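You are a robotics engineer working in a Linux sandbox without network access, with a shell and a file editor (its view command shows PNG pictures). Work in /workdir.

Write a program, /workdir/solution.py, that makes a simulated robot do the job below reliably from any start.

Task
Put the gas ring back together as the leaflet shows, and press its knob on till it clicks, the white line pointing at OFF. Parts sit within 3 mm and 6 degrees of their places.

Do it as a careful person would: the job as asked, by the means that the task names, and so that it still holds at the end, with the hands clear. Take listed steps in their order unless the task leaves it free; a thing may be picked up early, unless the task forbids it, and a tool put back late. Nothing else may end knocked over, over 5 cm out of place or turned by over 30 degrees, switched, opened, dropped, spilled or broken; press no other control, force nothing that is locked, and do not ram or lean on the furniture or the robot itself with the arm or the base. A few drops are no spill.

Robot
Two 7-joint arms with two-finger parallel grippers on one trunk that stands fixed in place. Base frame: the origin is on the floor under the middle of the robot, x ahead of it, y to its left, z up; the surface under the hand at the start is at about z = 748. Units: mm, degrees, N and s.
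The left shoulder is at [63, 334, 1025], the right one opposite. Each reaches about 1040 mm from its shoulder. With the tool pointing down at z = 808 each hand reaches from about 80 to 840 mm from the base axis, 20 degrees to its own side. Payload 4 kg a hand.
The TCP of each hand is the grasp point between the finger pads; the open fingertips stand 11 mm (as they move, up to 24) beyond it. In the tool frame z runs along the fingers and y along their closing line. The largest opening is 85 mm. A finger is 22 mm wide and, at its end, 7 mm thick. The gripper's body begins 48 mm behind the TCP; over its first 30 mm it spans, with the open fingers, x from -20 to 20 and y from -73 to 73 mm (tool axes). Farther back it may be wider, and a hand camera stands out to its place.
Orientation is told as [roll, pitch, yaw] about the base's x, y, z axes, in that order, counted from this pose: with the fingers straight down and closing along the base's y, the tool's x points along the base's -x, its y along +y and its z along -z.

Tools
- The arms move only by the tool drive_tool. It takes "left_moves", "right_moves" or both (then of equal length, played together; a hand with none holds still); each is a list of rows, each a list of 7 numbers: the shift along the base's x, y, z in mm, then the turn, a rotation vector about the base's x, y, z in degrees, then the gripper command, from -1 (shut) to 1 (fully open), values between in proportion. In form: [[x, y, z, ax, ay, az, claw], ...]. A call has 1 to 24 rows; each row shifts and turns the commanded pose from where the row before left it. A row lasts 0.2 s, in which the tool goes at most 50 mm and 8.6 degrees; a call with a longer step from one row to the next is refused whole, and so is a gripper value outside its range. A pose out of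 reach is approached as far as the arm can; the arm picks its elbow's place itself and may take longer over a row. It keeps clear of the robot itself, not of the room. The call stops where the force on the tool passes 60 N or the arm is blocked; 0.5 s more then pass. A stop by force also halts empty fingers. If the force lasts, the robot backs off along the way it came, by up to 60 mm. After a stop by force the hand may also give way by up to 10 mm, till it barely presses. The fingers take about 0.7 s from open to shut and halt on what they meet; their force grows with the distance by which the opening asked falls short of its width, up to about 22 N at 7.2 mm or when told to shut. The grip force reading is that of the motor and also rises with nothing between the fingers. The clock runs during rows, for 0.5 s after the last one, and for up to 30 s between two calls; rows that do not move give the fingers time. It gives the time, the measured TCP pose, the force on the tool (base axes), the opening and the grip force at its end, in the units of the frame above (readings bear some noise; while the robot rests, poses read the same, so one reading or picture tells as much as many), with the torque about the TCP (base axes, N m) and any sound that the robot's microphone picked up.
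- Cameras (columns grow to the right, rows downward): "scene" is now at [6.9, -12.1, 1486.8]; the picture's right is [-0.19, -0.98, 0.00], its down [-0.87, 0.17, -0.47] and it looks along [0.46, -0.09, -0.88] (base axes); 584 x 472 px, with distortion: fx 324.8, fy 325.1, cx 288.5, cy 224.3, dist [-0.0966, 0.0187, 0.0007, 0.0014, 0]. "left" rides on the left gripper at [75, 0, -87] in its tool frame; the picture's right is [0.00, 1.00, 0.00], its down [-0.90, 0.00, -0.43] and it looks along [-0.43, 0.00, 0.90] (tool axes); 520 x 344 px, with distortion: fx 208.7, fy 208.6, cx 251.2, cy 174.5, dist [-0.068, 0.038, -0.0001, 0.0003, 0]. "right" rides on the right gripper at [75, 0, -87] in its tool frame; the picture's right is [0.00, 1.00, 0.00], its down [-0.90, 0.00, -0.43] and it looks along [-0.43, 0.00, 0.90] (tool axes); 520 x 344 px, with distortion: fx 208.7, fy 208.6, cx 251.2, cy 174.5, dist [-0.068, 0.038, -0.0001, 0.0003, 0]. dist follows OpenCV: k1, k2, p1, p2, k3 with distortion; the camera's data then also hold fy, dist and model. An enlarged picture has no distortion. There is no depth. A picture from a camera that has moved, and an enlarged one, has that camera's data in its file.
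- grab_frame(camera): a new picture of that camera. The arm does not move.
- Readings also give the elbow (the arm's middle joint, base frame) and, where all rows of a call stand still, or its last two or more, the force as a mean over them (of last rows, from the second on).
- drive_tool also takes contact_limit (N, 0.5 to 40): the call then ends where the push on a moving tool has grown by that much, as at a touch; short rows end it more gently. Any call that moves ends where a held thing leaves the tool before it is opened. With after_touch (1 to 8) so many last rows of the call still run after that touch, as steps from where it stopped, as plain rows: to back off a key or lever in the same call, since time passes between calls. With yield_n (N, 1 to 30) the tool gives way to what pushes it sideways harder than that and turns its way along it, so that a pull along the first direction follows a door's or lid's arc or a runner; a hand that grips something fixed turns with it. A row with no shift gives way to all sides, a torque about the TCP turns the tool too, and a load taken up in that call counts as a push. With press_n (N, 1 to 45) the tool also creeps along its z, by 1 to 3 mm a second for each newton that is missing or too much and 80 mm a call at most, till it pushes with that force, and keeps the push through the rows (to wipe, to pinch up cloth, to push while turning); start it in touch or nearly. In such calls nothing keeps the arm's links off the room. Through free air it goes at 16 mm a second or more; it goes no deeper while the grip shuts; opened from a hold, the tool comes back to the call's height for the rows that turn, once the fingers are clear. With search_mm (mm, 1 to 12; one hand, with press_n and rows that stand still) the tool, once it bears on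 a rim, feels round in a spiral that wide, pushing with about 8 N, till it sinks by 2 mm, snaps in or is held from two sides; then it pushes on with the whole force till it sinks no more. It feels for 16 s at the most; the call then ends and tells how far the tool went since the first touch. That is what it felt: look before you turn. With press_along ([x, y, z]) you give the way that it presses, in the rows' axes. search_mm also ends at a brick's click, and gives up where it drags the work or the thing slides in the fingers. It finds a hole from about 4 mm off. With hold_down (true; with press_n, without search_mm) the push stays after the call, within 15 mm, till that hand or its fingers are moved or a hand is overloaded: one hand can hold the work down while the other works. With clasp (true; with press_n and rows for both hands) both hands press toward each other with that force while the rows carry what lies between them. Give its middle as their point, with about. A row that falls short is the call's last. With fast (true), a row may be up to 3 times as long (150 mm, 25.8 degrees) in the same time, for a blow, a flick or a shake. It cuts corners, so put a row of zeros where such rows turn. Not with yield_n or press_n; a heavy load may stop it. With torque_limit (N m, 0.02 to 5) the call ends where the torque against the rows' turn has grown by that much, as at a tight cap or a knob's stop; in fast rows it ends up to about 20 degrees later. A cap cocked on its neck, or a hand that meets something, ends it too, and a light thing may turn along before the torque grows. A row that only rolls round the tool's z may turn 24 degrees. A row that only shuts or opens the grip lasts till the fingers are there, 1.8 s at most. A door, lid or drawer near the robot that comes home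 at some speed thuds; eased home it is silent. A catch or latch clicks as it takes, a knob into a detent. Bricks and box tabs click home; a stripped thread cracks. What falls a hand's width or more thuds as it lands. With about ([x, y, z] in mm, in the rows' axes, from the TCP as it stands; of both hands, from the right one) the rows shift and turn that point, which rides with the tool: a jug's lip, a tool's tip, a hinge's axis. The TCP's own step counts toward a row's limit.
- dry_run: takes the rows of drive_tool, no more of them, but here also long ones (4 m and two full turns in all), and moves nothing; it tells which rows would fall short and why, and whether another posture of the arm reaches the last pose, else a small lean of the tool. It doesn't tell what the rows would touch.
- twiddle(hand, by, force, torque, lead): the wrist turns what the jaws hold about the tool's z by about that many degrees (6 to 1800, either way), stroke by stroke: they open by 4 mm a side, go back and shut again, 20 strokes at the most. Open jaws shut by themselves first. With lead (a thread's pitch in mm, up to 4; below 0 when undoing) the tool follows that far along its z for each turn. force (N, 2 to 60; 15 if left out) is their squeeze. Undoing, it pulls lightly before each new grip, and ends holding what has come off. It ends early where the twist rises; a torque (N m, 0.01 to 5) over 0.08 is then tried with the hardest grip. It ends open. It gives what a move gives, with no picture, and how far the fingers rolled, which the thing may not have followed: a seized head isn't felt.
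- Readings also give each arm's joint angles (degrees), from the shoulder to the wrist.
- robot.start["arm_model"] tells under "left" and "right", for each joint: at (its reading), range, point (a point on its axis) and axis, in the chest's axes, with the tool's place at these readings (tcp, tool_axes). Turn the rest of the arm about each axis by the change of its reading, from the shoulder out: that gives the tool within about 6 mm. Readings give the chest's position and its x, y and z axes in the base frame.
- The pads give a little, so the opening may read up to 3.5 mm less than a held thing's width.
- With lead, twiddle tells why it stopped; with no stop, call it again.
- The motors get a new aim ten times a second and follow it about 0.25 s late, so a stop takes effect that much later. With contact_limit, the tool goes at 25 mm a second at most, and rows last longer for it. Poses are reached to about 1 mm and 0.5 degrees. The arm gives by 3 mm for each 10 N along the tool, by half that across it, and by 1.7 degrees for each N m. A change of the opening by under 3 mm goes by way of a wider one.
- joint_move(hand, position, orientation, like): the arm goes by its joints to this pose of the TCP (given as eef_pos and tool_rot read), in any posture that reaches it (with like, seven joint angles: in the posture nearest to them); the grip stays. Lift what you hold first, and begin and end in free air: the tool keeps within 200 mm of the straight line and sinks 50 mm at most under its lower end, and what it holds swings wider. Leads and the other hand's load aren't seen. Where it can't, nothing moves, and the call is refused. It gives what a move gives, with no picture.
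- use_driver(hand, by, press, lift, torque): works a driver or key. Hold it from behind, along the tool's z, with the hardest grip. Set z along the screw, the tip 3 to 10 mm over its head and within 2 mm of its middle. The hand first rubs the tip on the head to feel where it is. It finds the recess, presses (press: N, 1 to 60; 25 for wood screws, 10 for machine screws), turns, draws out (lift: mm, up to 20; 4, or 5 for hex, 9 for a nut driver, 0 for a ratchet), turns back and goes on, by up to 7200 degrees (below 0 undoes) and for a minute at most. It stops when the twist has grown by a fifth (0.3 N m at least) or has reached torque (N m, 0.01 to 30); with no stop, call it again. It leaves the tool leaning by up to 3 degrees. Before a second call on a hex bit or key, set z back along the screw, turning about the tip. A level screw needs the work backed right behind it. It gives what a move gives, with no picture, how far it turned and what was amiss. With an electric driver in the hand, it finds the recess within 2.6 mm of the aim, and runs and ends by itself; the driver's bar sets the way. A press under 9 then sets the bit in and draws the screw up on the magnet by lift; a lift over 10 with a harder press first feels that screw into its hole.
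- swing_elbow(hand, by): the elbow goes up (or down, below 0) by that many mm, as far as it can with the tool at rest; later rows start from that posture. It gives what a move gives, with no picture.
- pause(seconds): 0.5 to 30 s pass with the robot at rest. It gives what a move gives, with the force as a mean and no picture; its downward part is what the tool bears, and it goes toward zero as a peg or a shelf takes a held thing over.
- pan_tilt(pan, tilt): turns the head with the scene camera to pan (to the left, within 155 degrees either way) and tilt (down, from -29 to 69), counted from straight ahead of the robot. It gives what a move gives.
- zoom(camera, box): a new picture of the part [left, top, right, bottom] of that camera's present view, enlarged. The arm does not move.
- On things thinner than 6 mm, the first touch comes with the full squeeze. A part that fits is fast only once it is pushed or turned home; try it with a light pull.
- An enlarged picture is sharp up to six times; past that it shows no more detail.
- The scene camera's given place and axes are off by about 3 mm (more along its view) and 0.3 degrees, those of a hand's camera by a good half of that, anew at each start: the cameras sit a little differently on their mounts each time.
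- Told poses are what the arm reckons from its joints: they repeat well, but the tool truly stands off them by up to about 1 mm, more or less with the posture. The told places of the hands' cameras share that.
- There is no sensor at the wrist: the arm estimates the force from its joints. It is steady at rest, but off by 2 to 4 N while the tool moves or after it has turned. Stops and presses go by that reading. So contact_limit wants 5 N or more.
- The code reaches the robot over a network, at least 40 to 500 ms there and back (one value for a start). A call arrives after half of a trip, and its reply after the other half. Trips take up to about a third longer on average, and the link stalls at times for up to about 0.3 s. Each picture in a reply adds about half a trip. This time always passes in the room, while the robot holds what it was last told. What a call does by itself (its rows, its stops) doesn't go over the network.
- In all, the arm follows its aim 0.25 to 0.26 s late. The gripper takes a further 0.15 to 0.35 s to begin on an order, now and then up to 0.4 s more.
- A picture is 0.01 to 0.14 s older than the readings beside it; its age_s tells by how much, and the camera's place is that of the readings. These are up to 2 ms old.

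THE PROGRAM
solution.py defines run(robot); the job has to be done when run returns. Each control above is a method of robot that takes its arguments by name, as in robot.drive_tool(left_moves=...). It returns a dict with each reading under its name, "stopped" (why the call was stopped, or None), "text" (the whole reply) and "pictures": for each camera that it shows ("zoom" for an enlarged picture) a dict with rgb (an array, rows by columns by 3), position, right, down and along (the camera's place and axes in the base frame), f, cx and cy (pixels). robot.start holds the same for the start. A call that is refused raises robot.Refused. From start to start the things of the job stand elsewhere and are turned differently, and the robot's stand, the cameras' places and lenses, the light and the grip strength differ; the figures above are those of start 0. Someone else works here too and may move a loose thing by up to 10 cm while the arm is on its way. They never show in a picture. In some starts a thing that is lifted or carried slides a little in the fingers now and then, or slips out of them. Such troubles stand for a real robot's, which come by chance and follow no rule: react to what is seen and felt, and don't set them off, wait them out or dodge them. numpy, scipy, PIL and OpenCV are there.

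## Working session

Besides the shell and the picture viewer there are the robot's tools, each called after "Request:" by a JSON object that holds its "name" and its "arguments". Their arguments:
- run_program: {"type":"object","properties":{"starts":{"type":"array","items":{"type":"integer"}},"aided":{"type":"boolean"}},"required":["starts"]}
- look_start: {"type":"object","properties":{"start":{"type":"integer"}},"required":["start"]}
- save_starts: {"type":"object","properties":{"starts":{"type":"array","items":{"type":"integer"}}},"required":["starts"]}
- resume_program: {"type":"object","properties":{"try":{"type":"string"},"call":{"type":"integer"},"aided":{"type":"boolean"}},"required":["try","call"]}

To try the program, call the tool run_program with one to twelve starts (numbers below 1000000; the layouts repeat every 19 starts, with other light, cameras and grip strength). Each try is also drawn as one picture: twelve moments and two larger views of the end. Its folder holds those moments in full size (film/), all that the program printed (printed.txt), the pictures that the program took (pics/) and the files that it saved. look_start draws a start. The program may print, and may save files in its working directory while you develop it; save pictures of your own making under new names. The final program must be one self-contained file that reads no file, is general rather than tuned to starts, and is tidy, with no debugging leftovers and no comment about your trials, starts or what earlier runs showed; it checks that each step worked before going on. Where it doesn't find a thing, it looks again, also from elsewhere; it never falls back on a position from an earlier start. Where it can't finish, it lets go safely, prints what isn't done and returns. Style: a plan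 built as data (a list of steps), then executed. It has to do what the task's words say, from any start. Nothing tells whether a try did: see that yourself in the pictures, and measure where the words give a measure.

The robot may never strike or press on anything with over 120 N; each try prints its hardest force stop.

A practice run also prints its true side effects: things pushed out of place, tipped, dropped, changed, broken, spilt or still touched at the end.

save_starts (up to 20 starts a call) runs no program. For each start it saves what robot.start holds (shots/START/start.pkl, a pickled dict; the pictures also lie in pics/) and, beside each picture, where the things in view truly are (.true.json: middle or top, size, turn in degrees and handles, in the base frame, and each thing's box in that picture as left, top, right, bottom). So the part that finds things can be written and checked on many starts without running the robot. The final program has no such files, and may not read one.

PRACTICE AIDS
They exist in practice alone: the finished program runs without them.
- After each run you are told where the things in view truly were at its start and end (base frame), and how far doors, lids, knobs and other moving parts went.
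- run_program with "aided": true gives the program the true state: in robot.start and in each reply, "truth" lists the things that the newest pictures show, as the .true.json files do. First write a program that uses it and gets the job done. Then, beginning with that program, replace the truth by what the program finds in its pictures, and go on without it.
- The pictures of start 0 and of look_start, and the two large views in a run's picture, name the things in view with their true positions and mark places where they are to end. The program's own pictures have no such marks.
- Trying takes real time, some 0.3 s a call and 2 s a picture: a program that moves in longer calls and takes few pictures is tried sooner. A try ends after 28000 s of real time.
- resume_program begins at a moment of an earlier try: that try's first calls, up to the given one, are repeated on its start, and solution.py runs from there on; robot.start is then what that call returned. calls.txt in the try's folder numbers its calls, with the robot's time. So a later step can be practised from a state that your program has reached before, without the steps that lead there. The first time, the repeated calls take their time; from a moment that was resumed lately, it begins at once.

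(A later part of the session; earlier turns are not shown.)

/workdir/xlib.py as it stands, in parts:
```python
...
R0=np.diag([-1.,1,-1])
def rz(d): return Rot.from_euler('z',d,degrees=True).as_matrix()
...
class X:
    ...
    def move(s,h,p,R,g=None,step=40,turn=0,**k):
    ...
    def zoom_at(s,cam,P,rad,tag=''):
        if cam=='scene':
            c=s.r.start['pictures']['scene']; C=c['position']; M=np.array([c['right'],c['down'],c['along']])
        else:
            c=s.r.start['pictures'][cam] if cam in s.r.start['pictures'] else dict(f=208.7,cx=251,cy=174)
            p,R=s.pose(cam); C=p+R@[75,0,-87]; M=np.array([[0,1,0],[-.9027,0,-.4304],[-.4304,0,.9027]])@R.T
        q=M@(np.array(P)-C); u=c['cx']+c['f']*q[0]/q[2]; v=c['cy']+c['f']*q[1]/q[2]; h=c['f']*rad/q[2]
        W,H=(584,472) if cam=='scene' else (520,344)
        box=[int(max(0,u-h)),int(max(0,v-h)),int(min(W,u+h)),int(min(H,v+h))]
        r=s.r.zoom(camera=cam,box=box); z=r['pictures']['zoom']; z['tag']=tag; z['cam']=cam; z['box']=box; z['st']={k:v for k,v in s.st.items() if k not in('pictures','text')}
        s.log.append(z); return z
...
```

View /workdir/pics/a.png

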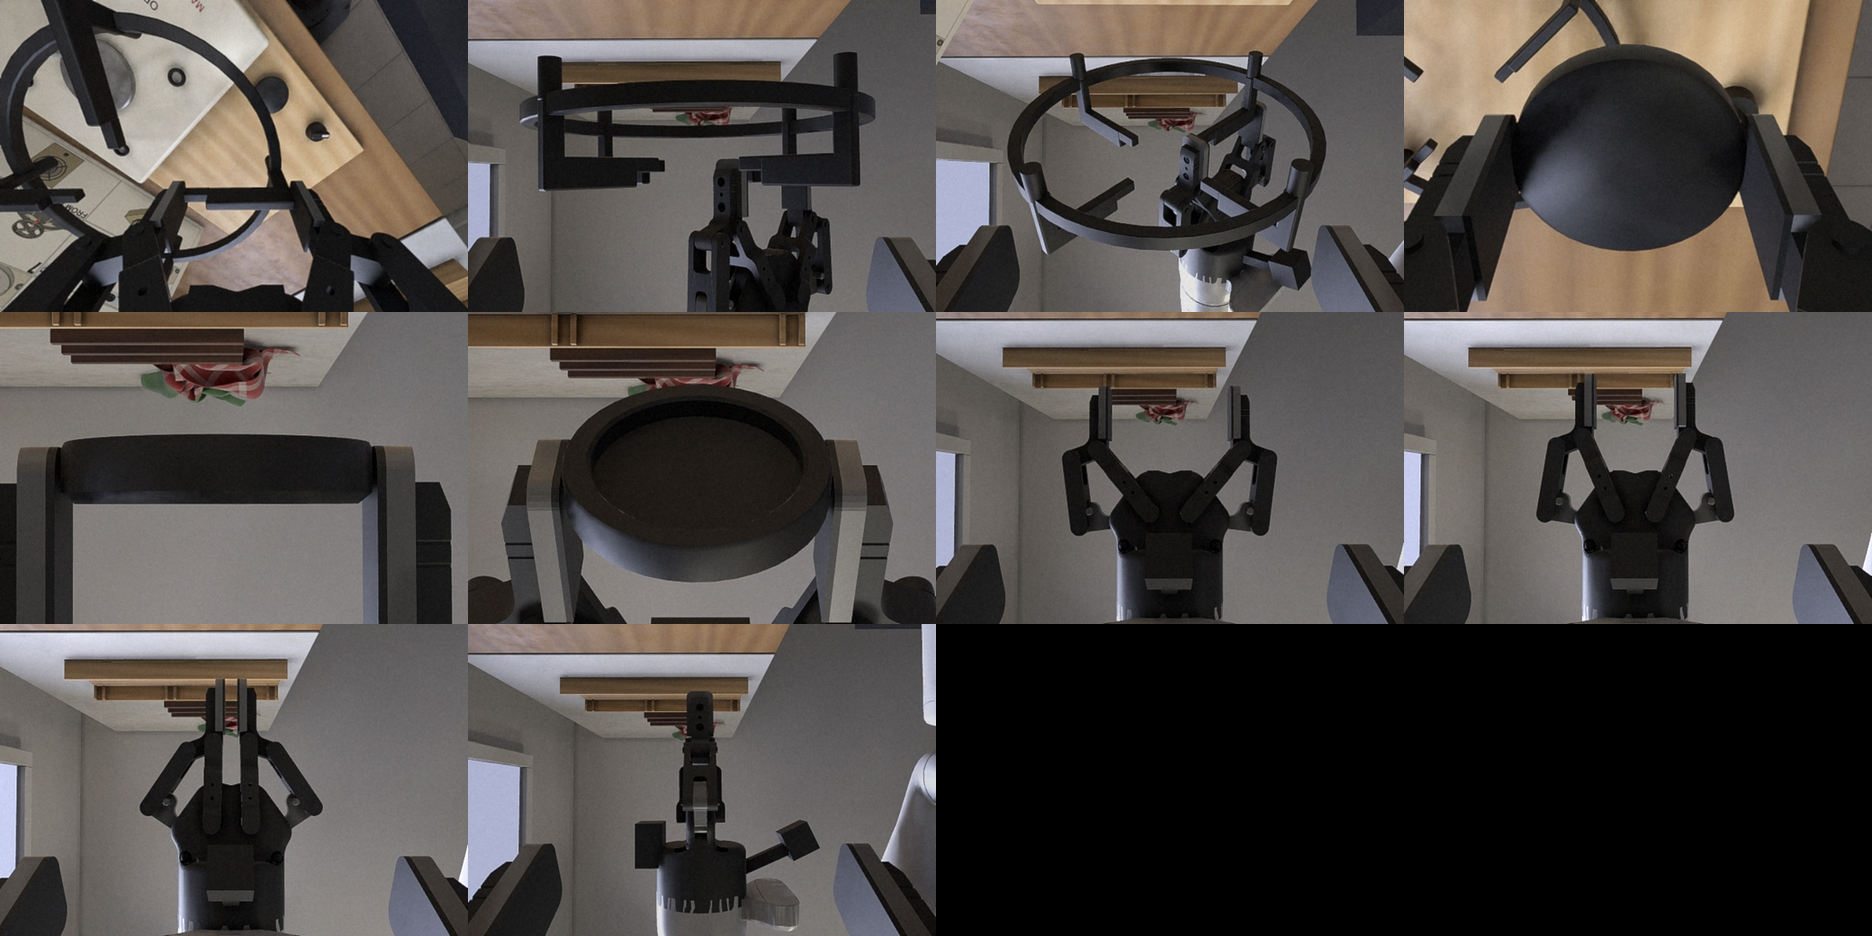

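```bash
mkdir -p /workdir/src && cd /workdir/src && cat > a_shapes.py <<'E'
"""Put the gas ring together as its leaflet shows and press the knob on.

Every thing has a small model made of edges and solids. The edges are fitted to enlarged
pictures to measure a pose; the solids tell what is hidden and what a hand would hit.
PLAN lists the leaflet's steps. Each step finds its part, grips it, measures how it lies in
the fingers, lowers it onto its seat and looks whether it sits there.
Units are mm, degrees and N; poses are 4 x 4 matrices in the robot's base frame.
"""
from dataclasses import dataclass
from functools import lru_cache

import cv2
import numpy as np
from numpy.linalg import inv, norm
from scipy.spatial.transform import Rotation

TABLE_Z = 748.0
X, Y, Z = np.eye(3)


# ---------------------------------------------------------------------------------- poses

def shift(x=0.0, y=0.0, z=0.0):
    pose = np.eye(4)
    pose[:3, 3] = x, y, z
    return pose


def turn(vector):
    """The rotation by a rotation vector in degrees."""
    pose = np.eye(4)
    pose[:3, :3] = cv2.Rodrigues(np.radians(np.asarray(vector, float)))[0]
    return pose


def apply(pose, points):
    return np.asarray(points) @ pose[:3, :3].T + pose[:3, 3]


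def nudged(pose, step=(0, 0, 0), spin=(0, 0, 0)):
    """The pose shifted along, and turned in place about, the base's axes."""
    result = turn(spin) @ pose
    result[:3, 3] = pose[:3, 3] + step
    return result


def difference(goal, pose):
    """The shift and the rotation vector that take pose to goal."""
    spin = Rotation.from_matrix(goal[:3, :3] @ pose[:3, :3].T).as_rotvec(degrees=True)
    return goal[:3, 3] - pose[:3, 3], spin


def angle_between(a, b):
    return np.degrees(np.arccos(np.clip(a @ b / (norm(a) * norm(b)), -1, 1)))


def heading(pose):
    """The turn about the vertical that is left when the tilt is taken out."""
    return np.degrees(np.arctan2(pose[1, 0] - pose[0, 1], pose[0, 0] + pose[1, 1]))


def wrapped(angle, period=360.0):
    return (angle + period / 2) % period - period / 2


def compass(count):
    """Level unit vectors, evenly spread."""
    angle = np.arange(count) * 2 * np.pi / count
    return np.c_[np.cos(angle), np.sin(angle), np.zeros(count)]


def lattice(*axes):
    return np.stack(np.meshgrid(*axes, indexing="ij"), -1).reshape(-1, len(axes))


def centred(reach, step):
    count = int(round(reach / step))
    return np.arange(-count, count + 1) * float(step)


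# --------------------------------------------------------------------------------- shapes

class Shape:
    """Edges to look for in pictures, and solids (tubes and blocks) that fill space."""

    def __init__(self, *members):
        """Members are (shape, pose) pairs that make up this shape."""
        self.edges = np.empty((0, 11))           # point, tangent, outward, rounding, weight
        self.tubes = np.empty((0, 4))            # inner radius, outer radius, half height, bevel
        self.blocks = np.empty((0, 4))           # three half sizes, bevel
        self.into_tubes = np.empty((0, 4, 4))
        self.into_blocks = np.empty((0, 4, 4))
        for shape, pose in members:
            edges = shape.edges.copy()
            edges[:, :9] = (edges[:, :9].reshape(-1, 3) @ pose[:3, :3].T).reshape(-1, 9)
            edges[:, :3] += pose[:3, 3]
            self.edges = np.vstack([self.edges, edges])
            self.tubes = np.vstack([self.tubes, shape.tubes])
            self.blocks = np.vstack([self.blocks, shape.blocks])
            self.into_tubes = np.vstack([self.into_tubes, shape.into_tubes @ inv(pose)])
            self.into_blocks = np.vstack([self.into_blocks, shape.into_blocks @ inv(pose)])

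    def _add_edge(self, points, tangents, outward, rounding, weight):
        rows = np.empty((len(points), 11))
        rows[:, :3], rows[:, 3:6], rows[:, 6:9] = points, tangents, outward
        rows[:, 9], rows[:, 10] = rounding, weight
        self.edges = np.vstack([self.edges, rows])

    def circles(self, profile, at=(0, 0), count=48, weight=1.0):
        """Level circles through the (radius, height) corners of a turned profile."""
        ring = compass(count)
        for radius, height in profile:
            self._add_edge(ring * radius + [*at, height], np.cross(Z, ring), 0, 0, weight)

    def line(self, start, end, count, rounding=0.0, outward=(0, 0, 0), weight=1.0):
        """A straight edge; with rounding, the axis of a rod or of a rounded corner."""
        start, along = np.asarray(start, float), np.subtract(end, start)
        points = start + (np.arange(count)[:, None] + 0.5) / count * along
        outward = np.divide(outward, max(norm(outward), 1e-9))
        self._add_edge(points, along / norm(along), outward, rounding, weight)

    def polygon(self, corners, count, weight=1.0):
        for start, end in zip(corners, np.roll(corners, -1, axis=0)):
            self.line(start, end, count, weight=weight)

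    def tube(self, inner, outer, low, high, at=(0, 0), bevel=0.5):
        self.tubes = np.vstack([self.tubes, [inner or -outer, outer, (high - low) / 2, bevel]])
        self.into_tubes = np.vstack([self.into_tubes, [inv(shift(*at, (low + high) / 2))]])

    def block(self, corner, opposite, bevel=0.4):
        self.blocks = np.vstack([self.blocks, [*abs(np.subtract(opposite, corner)) / 2, bevel]])
        self.into_blocks = np.vstack([self.into_blocks, [shift(*np.add(corner, opposite) / -2)]])

    def rounded_block(self, low, high, rounding, counts, weight=1.0):
        """A block with the outlines of its rounded upper and upright corners."""
        self.block(low, high, bevel=0.35 * rounding)
        (x0, y0, z0), (x1, y1, z1) = np.add(low, rounding), np.subtract(high, rounding)
        for y, side in ((y0, -Y), (y1, Y)):
            self.line((x0, y, z1), (x1, y, z1), counts[0], rounding, side + Z, weight)
        for x, end in ((x0, -X), (x1, X)):
            self.line((x, y0, z1), (x, y1, z1), counts[1], rounding, end + Z, weight)
            for y, side in ((y0, -Y), (y1, Y)):
                self.line((x, y, z0), (x, y, z1), counts[2], rounding, side + end, weight)

    @staticmethod
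    def _local(frames, points):
        """Coordinates as [axis, solid, point] in each solid's own frame."""
        return (frames[:, :3, :3] @ np.transpose(points) + frames[:, :3, 3:]).transpose(1, 0, 2)

    def hides(self, points, eye, grow=0.0):
        """Which points have a solid between them and the eye."""
        def span(start, ray, half):
            ray = np.where(abs(ray) < 1e-9, 1e-9, ray)
            first, second = (-half - start) / ray, (half - start) / ray
            return np.maximum(np.minimum(first, second), 0), np.minimum(np.maximum(first, second), 1)

        start = self._local(self.into_tubes, points)
        ray = self._local(self.into_tubes, [eye]) - start
        inner, outer, half, bevel = self.tubes.T[..., None]
        enter, leave = span(start[2], ray[2], half - bevel + grow)
        nearest = -(start[0] * ray[0] + start[1] * ray[1]) / (ray[0] ** 2 + ray[1] ** 2 + 1e-9)
        first, middle, last = ((start[0] + t * ray[0]) ** 2 + (start[1] + t * ray[1]) ** 2
                               for t in (enter, np.clip(nearest, enter, leave), leave))
        in_tube = ((enter < leave) & (middle < (outer - bevel + grow) ** 2)
                   & (np.sqrt(np.maximum(first, last)) > inner + bevel - grow))
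        start = self._local(self.into_blocks, points)
        ray = self._local(self.into_blocks, [eye]) - start
        enter, leave = span(start, ray, (self.blocks.T[:3] - self.blocks.T[3] + grow)[..., None])
        return in_tube.any(0) | (enter.max(0) < leave.min(0)).any(0)

    def distance(self, points):
        """How far each point is from the nearest solid (below zero inside one)."""
        def signed(excess):
            return np.sqrt((np.maximum(excess, 0) ** 2).sum(0)) + np.minimum(excess.max(0), 0)

        local = self._local(self.into_tubes, points)
        inner, outer, half, _ = self.tubes.T[..., None]
        radius = np.hypot(local[0], local[1])
        tubes = signed(np.stack([np.maximum(inner - radius, radius - outer), abs(local[2]) - half]))
        blocks = signed(abs(self._local(self.into_blocks, points)) - self.blocks.T[:3, :, None])
        return np.vstack([tubes, blocks]).min(0, initial=1e3)

    def outline(self, pose, eye, stride=1):
        """The edge points that face the eye, with their tangents and weights, in the base frame."""
        eye = apply(inv(pose), eye)
        edges = self.edges[::stride]
        rods = edges[edges[:, 9] > 0]
        tangent, rounding = rods[:, 3:6], rods[:, 9:10]
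        sight = eye - rods[:, :3]
        sight -= tangent * (sight * tangent).sum(1, keepdims=True)
        depth = np.maximum(norm(sight, axis=1, keepdims=True), rounding + 1e-6)
        rows = [edges[edges[:, 9] == 0]]
        for side in (-1, 1):
            normal = (sight * rounding + side * np.cross(tangent, sight)
                      * np.sqrt(depth ** 2 - rounding ** 2)) / depth ** 2
            grazed = rods.copy()
            grazed[:, :3] += rounding * normal
            rows.append(grazed[(normal * rods[:, 6:9]).sum(1) >= 0.7 * norm(rods[:, 6:9], axis=1)])
        rows = np.vstack(rows)
        rows = rows[~self.hides(rows[:, :3], eye)]
        return apply(pose, rows[:, :3]), rows[:, 3:6] @ pose[:3, :3].T, rows[:, 10]


def fourfold(shape, start=0.0):
    return Shape(*[(shape, turn(Z * (start + 90 * k))) for k in range(4)])


BODY_HEIGHT, BOARD_HEIGHT = 60.0, 12.0
SHAFT = (-147.2, 0.0)


def body_shape(socket=98.1, socket_outer=10.9, socket_inner=6.1, socket_height=4.0, plate=43.6,
               plate_top=41.6, plate_height=7.0, jet=12.0, jet_top=10.6, jet_height=22.0,
               nozzle=7.8, igniter_at=36.4, igniter=3.4, shaft_height=14.0, washer_height=1.5):
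    """The origin is on the top under the burner; x runs from the knob's shaft to the burner."""
    rubber = Shape()
    rubber.circles([(socket_outer, 0), (socket_outer, socket_height - 0.6), (socket_inner, 0),
                    (socket_inner, socket_height - 0.3)], (socket, 0), 20)
    rubber.tube(socket_inner, socket_outer, 0, socket_height, (socket, 0))
    shape = fourfold(rubber, 45)
    shape.rounded_block((-180, -125, -BODY_HEIGHT), (110, 125, 0), 6, (24, 20, 2), 0.5)
    shape.circles([(plate, 0)], weight=0.5)
    shape.circles([(plate, plate_height - 2), (plate_top, plate_height)])
    shape.tube(0, plate, -1, plate_height, bevel=1.1)
    shape.circles([(jet, plate_height), (jet, jet_height - 1.4), (jet_top, jet_height),
                   (nozzle, jet_height)], count=24)
    shape.line((0, 0, plate_height), (0, 0, jet_height - 1.4), 4, jet)
    shape.tube(0, jet, 0, jet_height, bevel=0.8)
    shape.line((0, -igniter_at, 9), (0, -igniter_at, 32), 8, igniter)
    shape.tube(0, igniter, 0, 35, (0, -igniter_at))
    shape.circles([(9, 0), (9, washer_height)], SHAFT, 24)
    shape.tube(0, 9, -1, washer_height, SHAFT, 0.2)
    shape.circles([(3, shaft_height - 1), (2, shaft_height)], SHAFT, 12)
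    shape.line((*SHAFT, 2), (*SHAFT, shaft_height - 1), 8, 3.0)
    shape.tube(0, 3, 0, shaft_height, SHAFT, 0.55)
    shape.polygon([(-124, 0, 0), (-117.7, 3.2, 0), (-117.7, -3.2, 0)], 4)
    return shape


def dish_shape(rim=78.0, rim_inner=76.0, height=13.5, wall_foot=75.8, wall_low=5.0, foot=76.5,
               floor_edge=74.0, floor=1.8, hole=44.6, hole_height=1.8):
    shape = Shape()
    shape.circles([(rim, height), (rim_inner, height), (wall_foot, wall_low), (hole, hole_height)],
                  count=72)
    shape.circles([(foot, 0), (floor_edge, floor)], count=72, weight=0.4)
    shape.tube(76, 78, 3, height, bevel=0.3)
    shape.tube(hole, 76, 0, 1.8, bevel=0.3)
    return shape


def head_shape(radius=28.0, shoulder=16.0, spigot=17.2, height=22.0, bore=12.5, chamfer=0.8,
               lug_at=36.4, lug=8.3, lug_height=7.5, lug_bore=4.3):
    """x points at the lug that goes over the igniter."""
    shape = Shape()
    shape.circles([(radius, chamfer), (radius, shoulder - chamfer), (radius - chamfer, shoulder),
                   (spigot, shoulder), (spigot, height - chamfer), (spigot - chamfer, height),
                   (bore + chamfer, height), (bore, height - chamfer)])
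    shape.circles([(bore, chamfer)], count=24)
    shape.line((0, 0, 1), (0, 0, shoulder - 1), 5, radius)
    shape.tube(bore, radius, 0, shoulder)
    shape.tube(bore, spigot, 0, height)
    shape.circles([(lug, chamfer), (lug, lug_height - chamfer), (lug - chamfer, lug_height),
                   (lug_bore + chamfer, lug_height), (lug_bore, lug_height - chamfer)],
                  (lug_at, 0), 20)
    shape.line((lug_at, 0, 1), (lug_at, 0, lug_height - 1), 3, lug)
    shape.tube(lug_bore, lug, 0, lug_height, (lug_at, 0))
    return shape


def crown_shape(radius=28.9, flange=4.0, shoulder=12.0, spigot=21.6, height=17.0, bore=17.8,
                chamfer=0.7):
    shape = Shape()
    shape.circles([(radius, 0.4), (radius, flange), (spigot, height - chamfer),
                   (spigot - chamfer, height), (bore + chamfer, height), (bore, height - chamfer),
                   (bore, chamfer)])
    shape.circles([(radius - 0.4, shoulder), (spigot, shoulder), (bore, flange)], weight=0.4)
    shape.tube(bore, radius, 0, shoulder, bevel=0.6)
    shape.tube(bore, spigot, 0, height, bevel=0.45)
    return shape


def cap_shape(radius=28.5, foot=28.4, side=9.0):
    shape = Shape()
    shape.circles([(foot, 0.4), (radius, side)], count=90)
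    shape.line((0, 0, 1), (0, 0, side - 1), 4, radius)
    shape.tube(0, radius, 0, side, bevel=0.3)
    shape.tube(0, 20, 5, 11, bevel=0.8)
    return shape


def support_shape(outer=102.0, inner=94.2, ring_low=17.0, ring_high=24.5, half=3.0, tip=34.4,
                  step=49.5, under=47.0, ledge=54.0, top=62.0, leg=92.5, leg_outer=103.0,
                  foot_at=98.1, foot=5.2):
    """x runs along one of the four arms."""
    arm = Shape()
    corners = [(leg_outer, ring_high + 2), (leg_outer, top), (step, top), (step, ledge),
               (tip, ledge), (tip, under), (leg, under), (leg, ring_high + 2)]
    for (x0, z0), (x1, z1), count in zip(corners, corners[1:], (8, 12, 3, 4, 3, 12, 6)):
        for y in (-half, half):
            arm.line((x0, y, z0), (x1, y, z1), count)
    for x, z in corners[1:6]:
        arm.line((x, -half, z), (x, half, z), 2)
    arm.block((tip, -half, under), (leg_outer, half, ledge))
    arm.block((step, -half, under), (leg_outer, half, top))
    arm.block((leg, -half, ring_low), (leg_outer, half, top))
    arm.line((foot_at, 0, 1), (foot_at, 0, ring_low), 6, foot)
    arm.circles([(foot - 0.2, 0.5)], (foot_at, 0), 12)
    arm.tube(0, foot, 0, ring_low, (foot_at, 0))
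    shape = fourfold(arm)
    shape.circles([(r, z) for r in (inner, outer) for z in (ring_low, ring_high)], count=90)
    shape.tube(inner, outer, ring_low, ring_high)
    return shape


def trivet_shape(outer=48.0, inner=42.3, height=12.0, chamfer=0.6, half=2.5, spoke_low=0.5):
    """x runs along one of the four spokes."""
    spoke = Shape()
    for y in (-half, half):
        spoke.line((4, y, height), (inner - 1, y, height), 12)
        spoke.line((4, y, spoke_low), (inner - 1, y, spoke_low), 12, weight=0.6)
    spoke.block((0, -half, spoke_low), (inner + 1, half, height))
    shape = fourfold(spoke)
    shape.circles([(outer, height - chamfer), (outer - chamfer, height),
                   (inner + chamfer / 2, height - chamfer / 2)], count=64)
    shape.circles([(outer, chamfer), (inner, chamfer)], count=64, weight=0.6)
    shape.tube(inner, outer, 0, height, bevel=0.45)
    return shape


def knob_shape(foot=17.0, neck=15.5, shoulder=14.0, length=15.0, half=5.5, height=28.0,
               rounding=2.5, mark_from=2.0, mark_to=12.7, mark_half=1.5):
    """x runs along the white line, toward the end that it points at."""
    shape = Shape()
    shape.circles([(foot, 0.1), (neck, shoulder)], count=60)
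    for share in (0.2, 0.4, 0.6, 0.8):
        shape.line((0, 0, share * shoulder - 1), (0, 0, share * shoulder + 1), 1,
                   foot + share * (neck - foot))
    shape.tube(0, neck, 0, shoulder, bevel=0.2)
    shape.tube(0, (foot + neck) / 2, 0, shoulder / 2, bevel=0.1)
    shape.rounded_block((-length, -half, shoulder - 2), (length, half, height), rounding, (14, 4, 7))
    for y in (-mark_half, mark_half):
        shape.line((mark_from, y, height), (mark_to, y, height), 8, weight=2.0)
    for x in (mark_from, mark_to):
        shape.line((x, -mark_half, height), (x, mark_half, height), 3, weight=2.0)
    return shape


def board_shape():
    """The origin is in the middle of its top; y runs along its length."""
    shape = Shape()
    shape.polygon([(-169, -379, 0), (169, -379, 0), (169, 379, 0), (-169, 379, 0)], 40)
    shape.block((-170, -380, -BOARD_HEIGHT), (170, 380, 0))
    return shape


def leaflet_shape(lean=28.0, height=300.0):
    """The origin is in the middle of its lower edge; it leans back toward x."""
    sheet = Shape()
    sheet.polygon([(0, -210, 0), (0, 210, 0), (0, 210, height), (0, -210, height)], 30)
    sheet.block((0, -210, 0), (4, 210, height))
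    shape = Shape((sheet, turn(Y * lean)))
    shape.block((100, -210, 0), (195, 210, 180), bevel=40)
    return shape


FULL_OPENING = 85.2


def fingertip(opening):
    """How far the fingertips stand beyond the TCP at this opening."""
    return 11.0 + 57.0 * (np.sqrt(1 - (opening / 114 - 0.08) ** 2) - 0.745)


@lru_cache(None)
def pad_shape(gap=42.6, thick=7.6, half=11.0, tip=11.0, length=37.5, rounding=4.5):
    """The outlines of the fully open finger pads, in the tool frame."""
    pad = Shape()
    arc = [(np.sin(a), np.cos(a)) for a in np.radians([0, 30, 60, 90])]
    side = [(half - rounding + rounding * s, tip - rounding + rounding * c) for s, c in arc]
    side.append((half, tip - length))
    path = side[::-1] + [(-x, z) for x, z in side]
    for (x0, z0), (x1, z1), count in zip(path, path[1:], (16, 2, 2, 2, 10, 2, 2, 2, 16)):
        pad.line((x0, 0, z0), (x1, 0, z1), count)
    shape = Shape((pad, shift(y=gap)), (pad, shift(y=-gap)))
    for sign in (-1, 1):
        inside, outside = sign * gap, sign * (gap + thick)
        shape.line((half, outside, tip - length), (half, outside, tip - rounding), 16)
        shape.line((half - rounding, inside, tip - rounding),
                   (half - rounding, outside, tip - rounding), 8, rounding, X + Z)
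    return shape


@lru_cache(None)
def gripper_shape(opening):
    """What the gripper hides from its own camera, in the tool frame."""
    shape, inner, tip = Shape(), opening / 2, fingertip(opening)
    for sign in (-1, 1):
        shape.block((-11, sign * inner, tip - 38), (11, sign * (inner + 7.6), tip))
        shape.block((-8, sign * inner, tip - 45), (8, sign * (inner + 14), tip - 6))
        shape.block((-15, sign * (inner - 4), -70), (15, sign * (inner + 33), tip - 37))
        shape.block((-20, sign * max(inner - 22, 2), -90), (20, sign * (inner + 36), tip - 52))
    shape.block((-20, -40, -100), (20, 40, -48))
    return shape


@lru_cache(None)
def gripper_points(opening):
    """Points on the gripper, its camera and the wrist, in the tool frame."""
    inner, tip = opening / 2, fingertip(opening)
    across = (-11, -5.5, 0, 5.5, 11)
    finger = [lattice((-7, 0, 7), (inner, inner + 4, inner + 7.5), [tip]),
              lattice(across, (inner, inner + 7.5), tip - np.array([4, 9, 15, 22, 30])),
              lattice((-8, 0, 8), [inner + 14], tip - np.array([7, 13, 20, 28, 36])),
              lattice((-14, 0, 14), [inner + 24], [tip - 40])]
    for share in np.linspace(0, 1, 6):
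        outer = (1 - share) * (inner + 34) + share * (65 + opening / 11)
        finger.append(lattice((-14, 0, 14), [outer], [(1 - share) * (tip - 45) - share * 88]))
    finger = np.vstack(finger)
    return np.vstack([finger, finger * (1, -1, 1),
                      lattice((-20, 0, 20), centred(30, 15), [-48]),
                      lattice((45, 60, 72, 84, 96), (-15, 0, 15), (-83, -105)),
                      lattice((-48, -35), (-17, 0, 17), [-80]),
                      lattice((60, 82), centred(45, 22.5), (-130, -155)),
                      *[compass(12) * 48 + (0, 0, z) for z in (-95, -140, -190, -240)]])


E
cat > b_vision.py <<'E'
# --------------------------------------------------------------------------------- vision

class View:
    """A picture without distortion and the pose of the camera that took it."""

    def __init__(self, rgb, camera, focal, centre, screen=None):
        self.rgb = rgb.astype(np.float32)
        self.camera, self.eye = camera, camera[:3, 3]
        self.focal, self.centre = focal, np.asarray(centre, float)
        self.screen = screen or Shape()          # what the robot itself puts in the way
        self.size = np.array(rgb.shape[1::-1])
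        self._cache = {}

    def project(self, points):
        local = (points - self.eye) @ self.camera[:3, :3]
        return local[..., :2] / np.maximum(local[..., 2:], 1.0) * self.focal + self.centre

    def shows(self, points, border=3):
        pixels = self.project(points)
        return ((pixels > border) & (pixels < self.size - 1 - border)).all(-1)

    def scale(self, point):
        """Pixels to the mm at this point."""
        return self.focal / max((point - self.eye) @ self.camera[:3, 2], 1.0)

    def normals(self, points, tangents):
        along = self.project(points + 0.1 * tangents) - self.project(points)
        return along[:, ::-1] * (-1, 1) / (norm(along, axis=1, keepdims=True) + 1e-12)

    def reduced(self, factor):
        """This view made smaller by about that factor."""
        level = int(np.clip(round(2 * np.log2(factor)), 0, 8))
        if level and level not in self._cache:
            ratio = 2 ** (-level / 2)
            rgb = cv2.resize(self.rgb, None, fx=ratio, fy=ratio, interpolation=cv2.INTER_AREA)
            self._cache[level] = View(rgb, self.camera, self.focal * ratio,
                                      (self.centre + 0.5) * ratio - 0.5, self.screen)
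        return self._cache[level] if level else self

    @property
    def gradients(self):
        """Per pixel: the colour gradient's products xx, xy and yy, and the brightness."""
        if "gradients" not in self._cache:
            smooth = cv2.GaussianBlur(self.rgb, (0, 0), 0.7)
            dx, dy = (cv2.Scharr(smooth, cv2.CV_32F, *order) / 32 for order in ((1, 0), (0, 1)))
            self._cache["gradients"] = np.dstack([(dx * dx).sum(2), (dx * dy).sum(2),
                                                  (dy * dy).sum(2), smooth.mean(2) + 25])
        return self._cache["gradients"]

    @property
    def edge_maps(self):
        """For each of eight directions: how clearly an edge of that direction passes nearby."""
        if "edges" not in self._cache:
            xx, xy, yy, light = self.gradients.transpose(2, 0, 1)
            power = np.hypot(xx - yy, 2 * xy) / light ** 2
            angle = np.arctan2(2 * xy, xx - yy)
            strength = power / (power + 0.1 ** 2)
            maps = np.array([cv2.GaussianBlur(cv2.dilate(
                strength * np.maximum(np.cos(angle - k * np.pi / 4), 0), np.ones((2, 2))), (0, 0), 0.8)
                for k in range(8)])
            maps -= 0.7 * maps.mean(0)
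            maps[:, [0, -1]] = maps[:, :, [0, -1]] = 0
            self._cache["edges"] = maps
        return self._cache["edges"]

    @property
    def colours(self):
        """Per pixel: the logarithms of the brightness and of red over blue."""
        if "colours" not in self._cache:
            rgb = cv2.GaussianBlur(self.rgb, (0, 0), 1.0) + 12
            self._cache["colours"] = np.log(np.dstack([rgb.mean(2), rgb[..., 0] / rgb[..., 2]]))
        return self._cache["colours"]

    def sample(self, image, points):
        pixels = np.clip(np.rint(self.project(points)).astype(int), 0, self.size - 1)
        return image[pixels[..., 1], pixels[..., 0]]

    def nearest_edges(self, pixels, normals, blur):
        """The signed way from each pixel to the edges near it, and how sure that match is."""
        ways = centred(3 * blur + 1, 0.5)
        spots = (pixels[:, None] + ways[:, None] * normals[:, None]).astype(np.float32)
        xx, xy, yy, light = cv2.remap(self.gradients, spots, None, cv2.INTER_LINEAR).transpose(2, 0, 1)
        nx, ny = normals.T[..., None]
        across = np.maximum(nx * nx * xx + 2 * nx * ny * xy + ny * ny * yy, 0)
        power = np.maximum(across - 3 * (xx + yy - across), 0) / np.maximum(light, 1) ** 2
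        across = np.sqrt(across)
        before, here, after = across[:, :-2], across[:, 1:-1], across[:, 2:]
        peak = (here > before) & (here >= after)
        ways = ways[1:-1] + 0.25 * peak * (before - after) / np.minimum(before - 2 * here + after, -1e-9)
        votes = peak * (power / (power + 0.06 ** 2))[:, 1:-1] * np.exp(-0.5 * (ways / blur) ** 2)
        return (votes * ways).sum(1) / (votes.sum(1) + 1e-9), votes.max(1)


@dataclass
class Sighting:
    pose: np.ndarray
    match: float     # the share of the edges in plain view that the picture confirms
    seen: float      # the share of the edges that is in plain view


def exposed(shape, pose, view, cover, stride=1):
    """The outline that lies in the picture with nothing in front of it, and its share of all."""
    points, tangents, weights = shape.outline(pose, view.eye, stride)
    free = view.shows(points) & ~view.screen.hides(points, view.eye, 1.5)
    if cover is not None:
        free &= ~cover.hides(points, view.eye, 0.3)
    return points[free], tangents[free], weights[free], weights[free].sum() / weights.sum()


def fit(shape, pose, views, cover=None, reach=2.0, slack=(10, 10, 10, 10, 10, 10)):
    """Pull the shape's edges onto those in the views, from up to about twice reach away.

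    Slack says how far the pose may stray along and about the base's axes."""
    start, stiffness = pose, 1 / np.square(np.array(slack, float))
    blurs = [reach / 2 ** k for k in range(8) if reach / 2 ** k > 0.3] + [0.22]
    for blur in blurs:
        outlines = [exposed(shape, pose, view, cover) for view in views]
        anchor = inv(pose)
        for _ in range(4):
            normal = np.diag(stiffness)
            pull = stiffness * np.concatenate(difference(start, pose))
            motion, confirmed, total = pose @ anchor, 0.0, 1e-9
            for view, (points, tangents, weights, _) in zip(views, outlines):
                if len(points) < 10:
                    continue
                points, tangents = apply(motion, points), tangents @ motion[:3, :3].T
                view = view.reduced(blur * view.scale(points.mean(0)) / 2.2)
                width = max(blur * view.scale(points.mean(0)), 0.9)
                pixels, normals = view.project(points), view.normals(points, tangents)
                ways, sure = view.nearest_edges(pixels, normals, width)
                slant = -(normals * (pixels - view.centre)).sum(1) / view.focal
                depth = (points - view.eye) @ view.camera[:3, 2]
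                rate = np.c_[normals, slant] @ view.camera[:3, :3].T * (view.focal / depth)[:, None]
                rate = np.c_[rate, np.radians(np.cross(points - pose[:3, 3], rate))]
                trust = weights * sure / (sure + 0.2) / (2 * width) ** 2
                normal = normal + rate.T @ (rate * trust[:, None])
                pull = pull + 1.25 * rate.T @ (trust * ways)
                confirmed, total = confirmed + weights @ sure, total + weights.sum()
            step = np.linalg.solve(normal, pull)
            pose = nudged(pose, step[:3], step[3:])
            if abs(step).max() < 0.04 * blur:
                break
    return Sighting(pose, confirmed / total, max(outline[3] for outline in outlines))


def scan(shape, poses, offsets, view, grain, cover=None, keep=3):
    """Try each pose at each offset on a picture of about grain mm a pixel; return the best."""
    view = view.reduced(grain * view.scale(poses[0][:3, 3]))
    maps, results = view.edge_maps, []
    steps = (offsets @ view.camera[:3, :3]).astype(np.float32)
    for pose in poses:
        points, tangents, weights, seen = exposed(shape, pose, view, cover, 1 + len(shape.edges) // 250)
        if seen < 0.1:
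            continue
        normals = view.normals(points, tangents)
        bins = np.rint(np.arctan2(normals[:, 1], normals[:, 0]) * 8 / np.pi).astype(int) % 8
        local = ((points - view.eye) @ view.camera[:3, :3]).astype(np.float32)
        zoom = view.focal / (local[:, 2] + steps[:, 2:])
        columns, rows = (np.clip((local[:, k] + steps[:, k:k + 1]) * zoom + float(view.centre[k] + 0.5),
                                 0, int(view.size[k]) - 1).astype(np.int32) for k in (0, 1))
        scores = maps[bins, rows, columns] @ weights / weights.sum() * min(1.0, 0.5 + seen)
        best = scores.argmax()
        results.append((scores[best], nudged(pose, offsets[best])))
    results.sort(key=lambda result: -result[0])
    return [pose for _, pose in results[:keep]]


def spots(view, places, probe, count):
    """The places at which a round patch stands out most from what lies beside it."""
    tint, pairs = probe
    places = places[view.shows(places, 0)]
    image = view.colours @ np.array(tint, np.float32)
    scores = np.zeros(len(places))
    for on, off, height in pairs:
        for way in compass(12):
            contrast = (view.sample(image, places + on * way + height * Z)
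                        - view.sample(image, places + off * way + height * Z))
            scores += np.clip(contrast / 0.45, -1, 1) / (12 * len(pairs))
    found = []
    while len(found) < count and scores.size and scores.max() > 0.25:
        best = scores.argmax()
        near = (scores > scores[best] - 0.03) & (norm(places - places[best], axis=1) < 15)
        found.append((scores[best], places[near].mean(0)))
        scores[norm(places - places[best], axis=1) < 24] = 0
    return found


def camera_pose(picture):
    pose = shift(*picture["position"])
    left, _, right = np.linalg.svd(np.array([picture[k] for k in ("right", "down", "along")]).T)
    pose[:3, :3] = left @ right
    return pose


def enlarge(robot, name, lens, camera, points):
    """An enlarged picture of these points from the camera with this lens and pose."""
    height, width = lens["rgb"].shape[:2]
    local = apply(inv(camera), points)
    flat = np.clip(local[:, :2] / np.maximum(local[:, 2:], 1.0), -1.3, 1.3)
    square = (flat ** 2).sum(1, keepdims=True)
    k1, k2 = lens["dist"][:2]
    pixels = flat * (1 + k1 * square + k2 * square ** 2) * lens["f"] + (lens["cx"], lens["cy"])
    size = np.array([width, height])
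    low, high = np.clip(pixels.min(0), 0, size - 1), np.clip(pixels.max(0), 0, size - 1)
    half = np.maximum((high - low) / 2, size / 13)
    middle = np.clip((low + high) / 2, half, size - 1 - half)
    box = [int(v) for v in np.rint([*(middle - half), *(middle + half)])]
    return robot.zoom(camera=name, box=box)["pictures"]["zoom"]


E
cd /workdir; cat > solution.py <<'E'
import sys; sys.path.insert(0,'/workdir')
from xlib import *
exec(open('/workdir/src/a_shapes.py').read()); exec(open('/workdir/src/b_vision.py').read())
def run(robot):
    x=X_(robot); out={}
    for h,s in(('left',1),('right',-1)):
        q=robot.start[h+'_joint angles']
        x.move(h,[400,s*560,1050],rz(s*(np.sign(q[6])*-s*-1)*0)@R0 if 0 else rz(0)@R0) if 0 else None
        p,R=x.pose(h)
        az0=np.degrees(np.arctan2(p[1]-s*334,p[0]-63)); az1=s*38
        x.move(h,[380,s*580,1050],rz(az1-az0)@R)
    r=robot.pan_tilt(pan=0,tilt=58); print(r['text'],r['pictures'].keys())
    lens=robot.grab_frame(camera='scene')['pictures']['scene']; cam=camera_pose(lens); out['lens']=lens
    out['wide']=enlarge(robot,'scene',lens,cam,lattice((150,1050),(-650,650),(750,))) 
    out['wide2']=enlarge(robot,'scene',lens,cam,np.vstack([lattice((150,800),(-650,650),(750,)),lattice((1000,),(-400,400),(1020,))]))
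    out['tiles']=[enlarge(robot,'scene',lens,cam,lattice((170,790),(y-260,y+260),(750,))) for y in(-400,0,400)]
    out['close']={t['name']:enlarge(robot,'scene',lens,cam,np.array(t['centre'])+lattice(*[(-s*.7,s*.7) for s in t['size']])) for t in robot.start['truth'] if t['name'] in('burner head','flame crown','gas knob','burner cap')}
    B=[t for t in robot.start['truth'] if 'body' in t['name']][0]['centre']
    for h,s in(('left',1),('right',-1)):
        p,R=x.pose(h); p0=p.copy()
        tgt=np.array([min(B[0],500)-40,B[1]+s*60,950]); az0=np.degrees(np.arctan2(p[1]-s*334,p[0]-63)); az1=np.degrees(np.arctan2(tgt[1]-s*334,tgt[0]-63))
        x.move(h,tgt,rz(az1-az0)@R); p,R1=x.pose(h); T=np.eye(4);T[:3,:3]=R1;T[:3,3]=p
        M=np.eye(4);M[:3,:3]=np.array([[0,1,0],[-.9026,0,-.4305],[-.4305,0,.9026]]).T;M[:3,3]=75,0,-87
        out[h]=[enlarge(robot,h,robot.start['pictures'][h],T@M,apply(T,lattice((-12,12),(k*40,k*52),(-28,13)))) for k in(-1,1)]; out[h+'w']=x.st[h+'_grip_width']; out[h+'T']=T
        x.move(h,p0,R)
    out['truth']=robot.grab_frame(camera='scene')['truth']
    pickle.dump(out,open('out.pkl','wb'))
import xlib; X_=xlib.X
E
```

```text
(no output)
```

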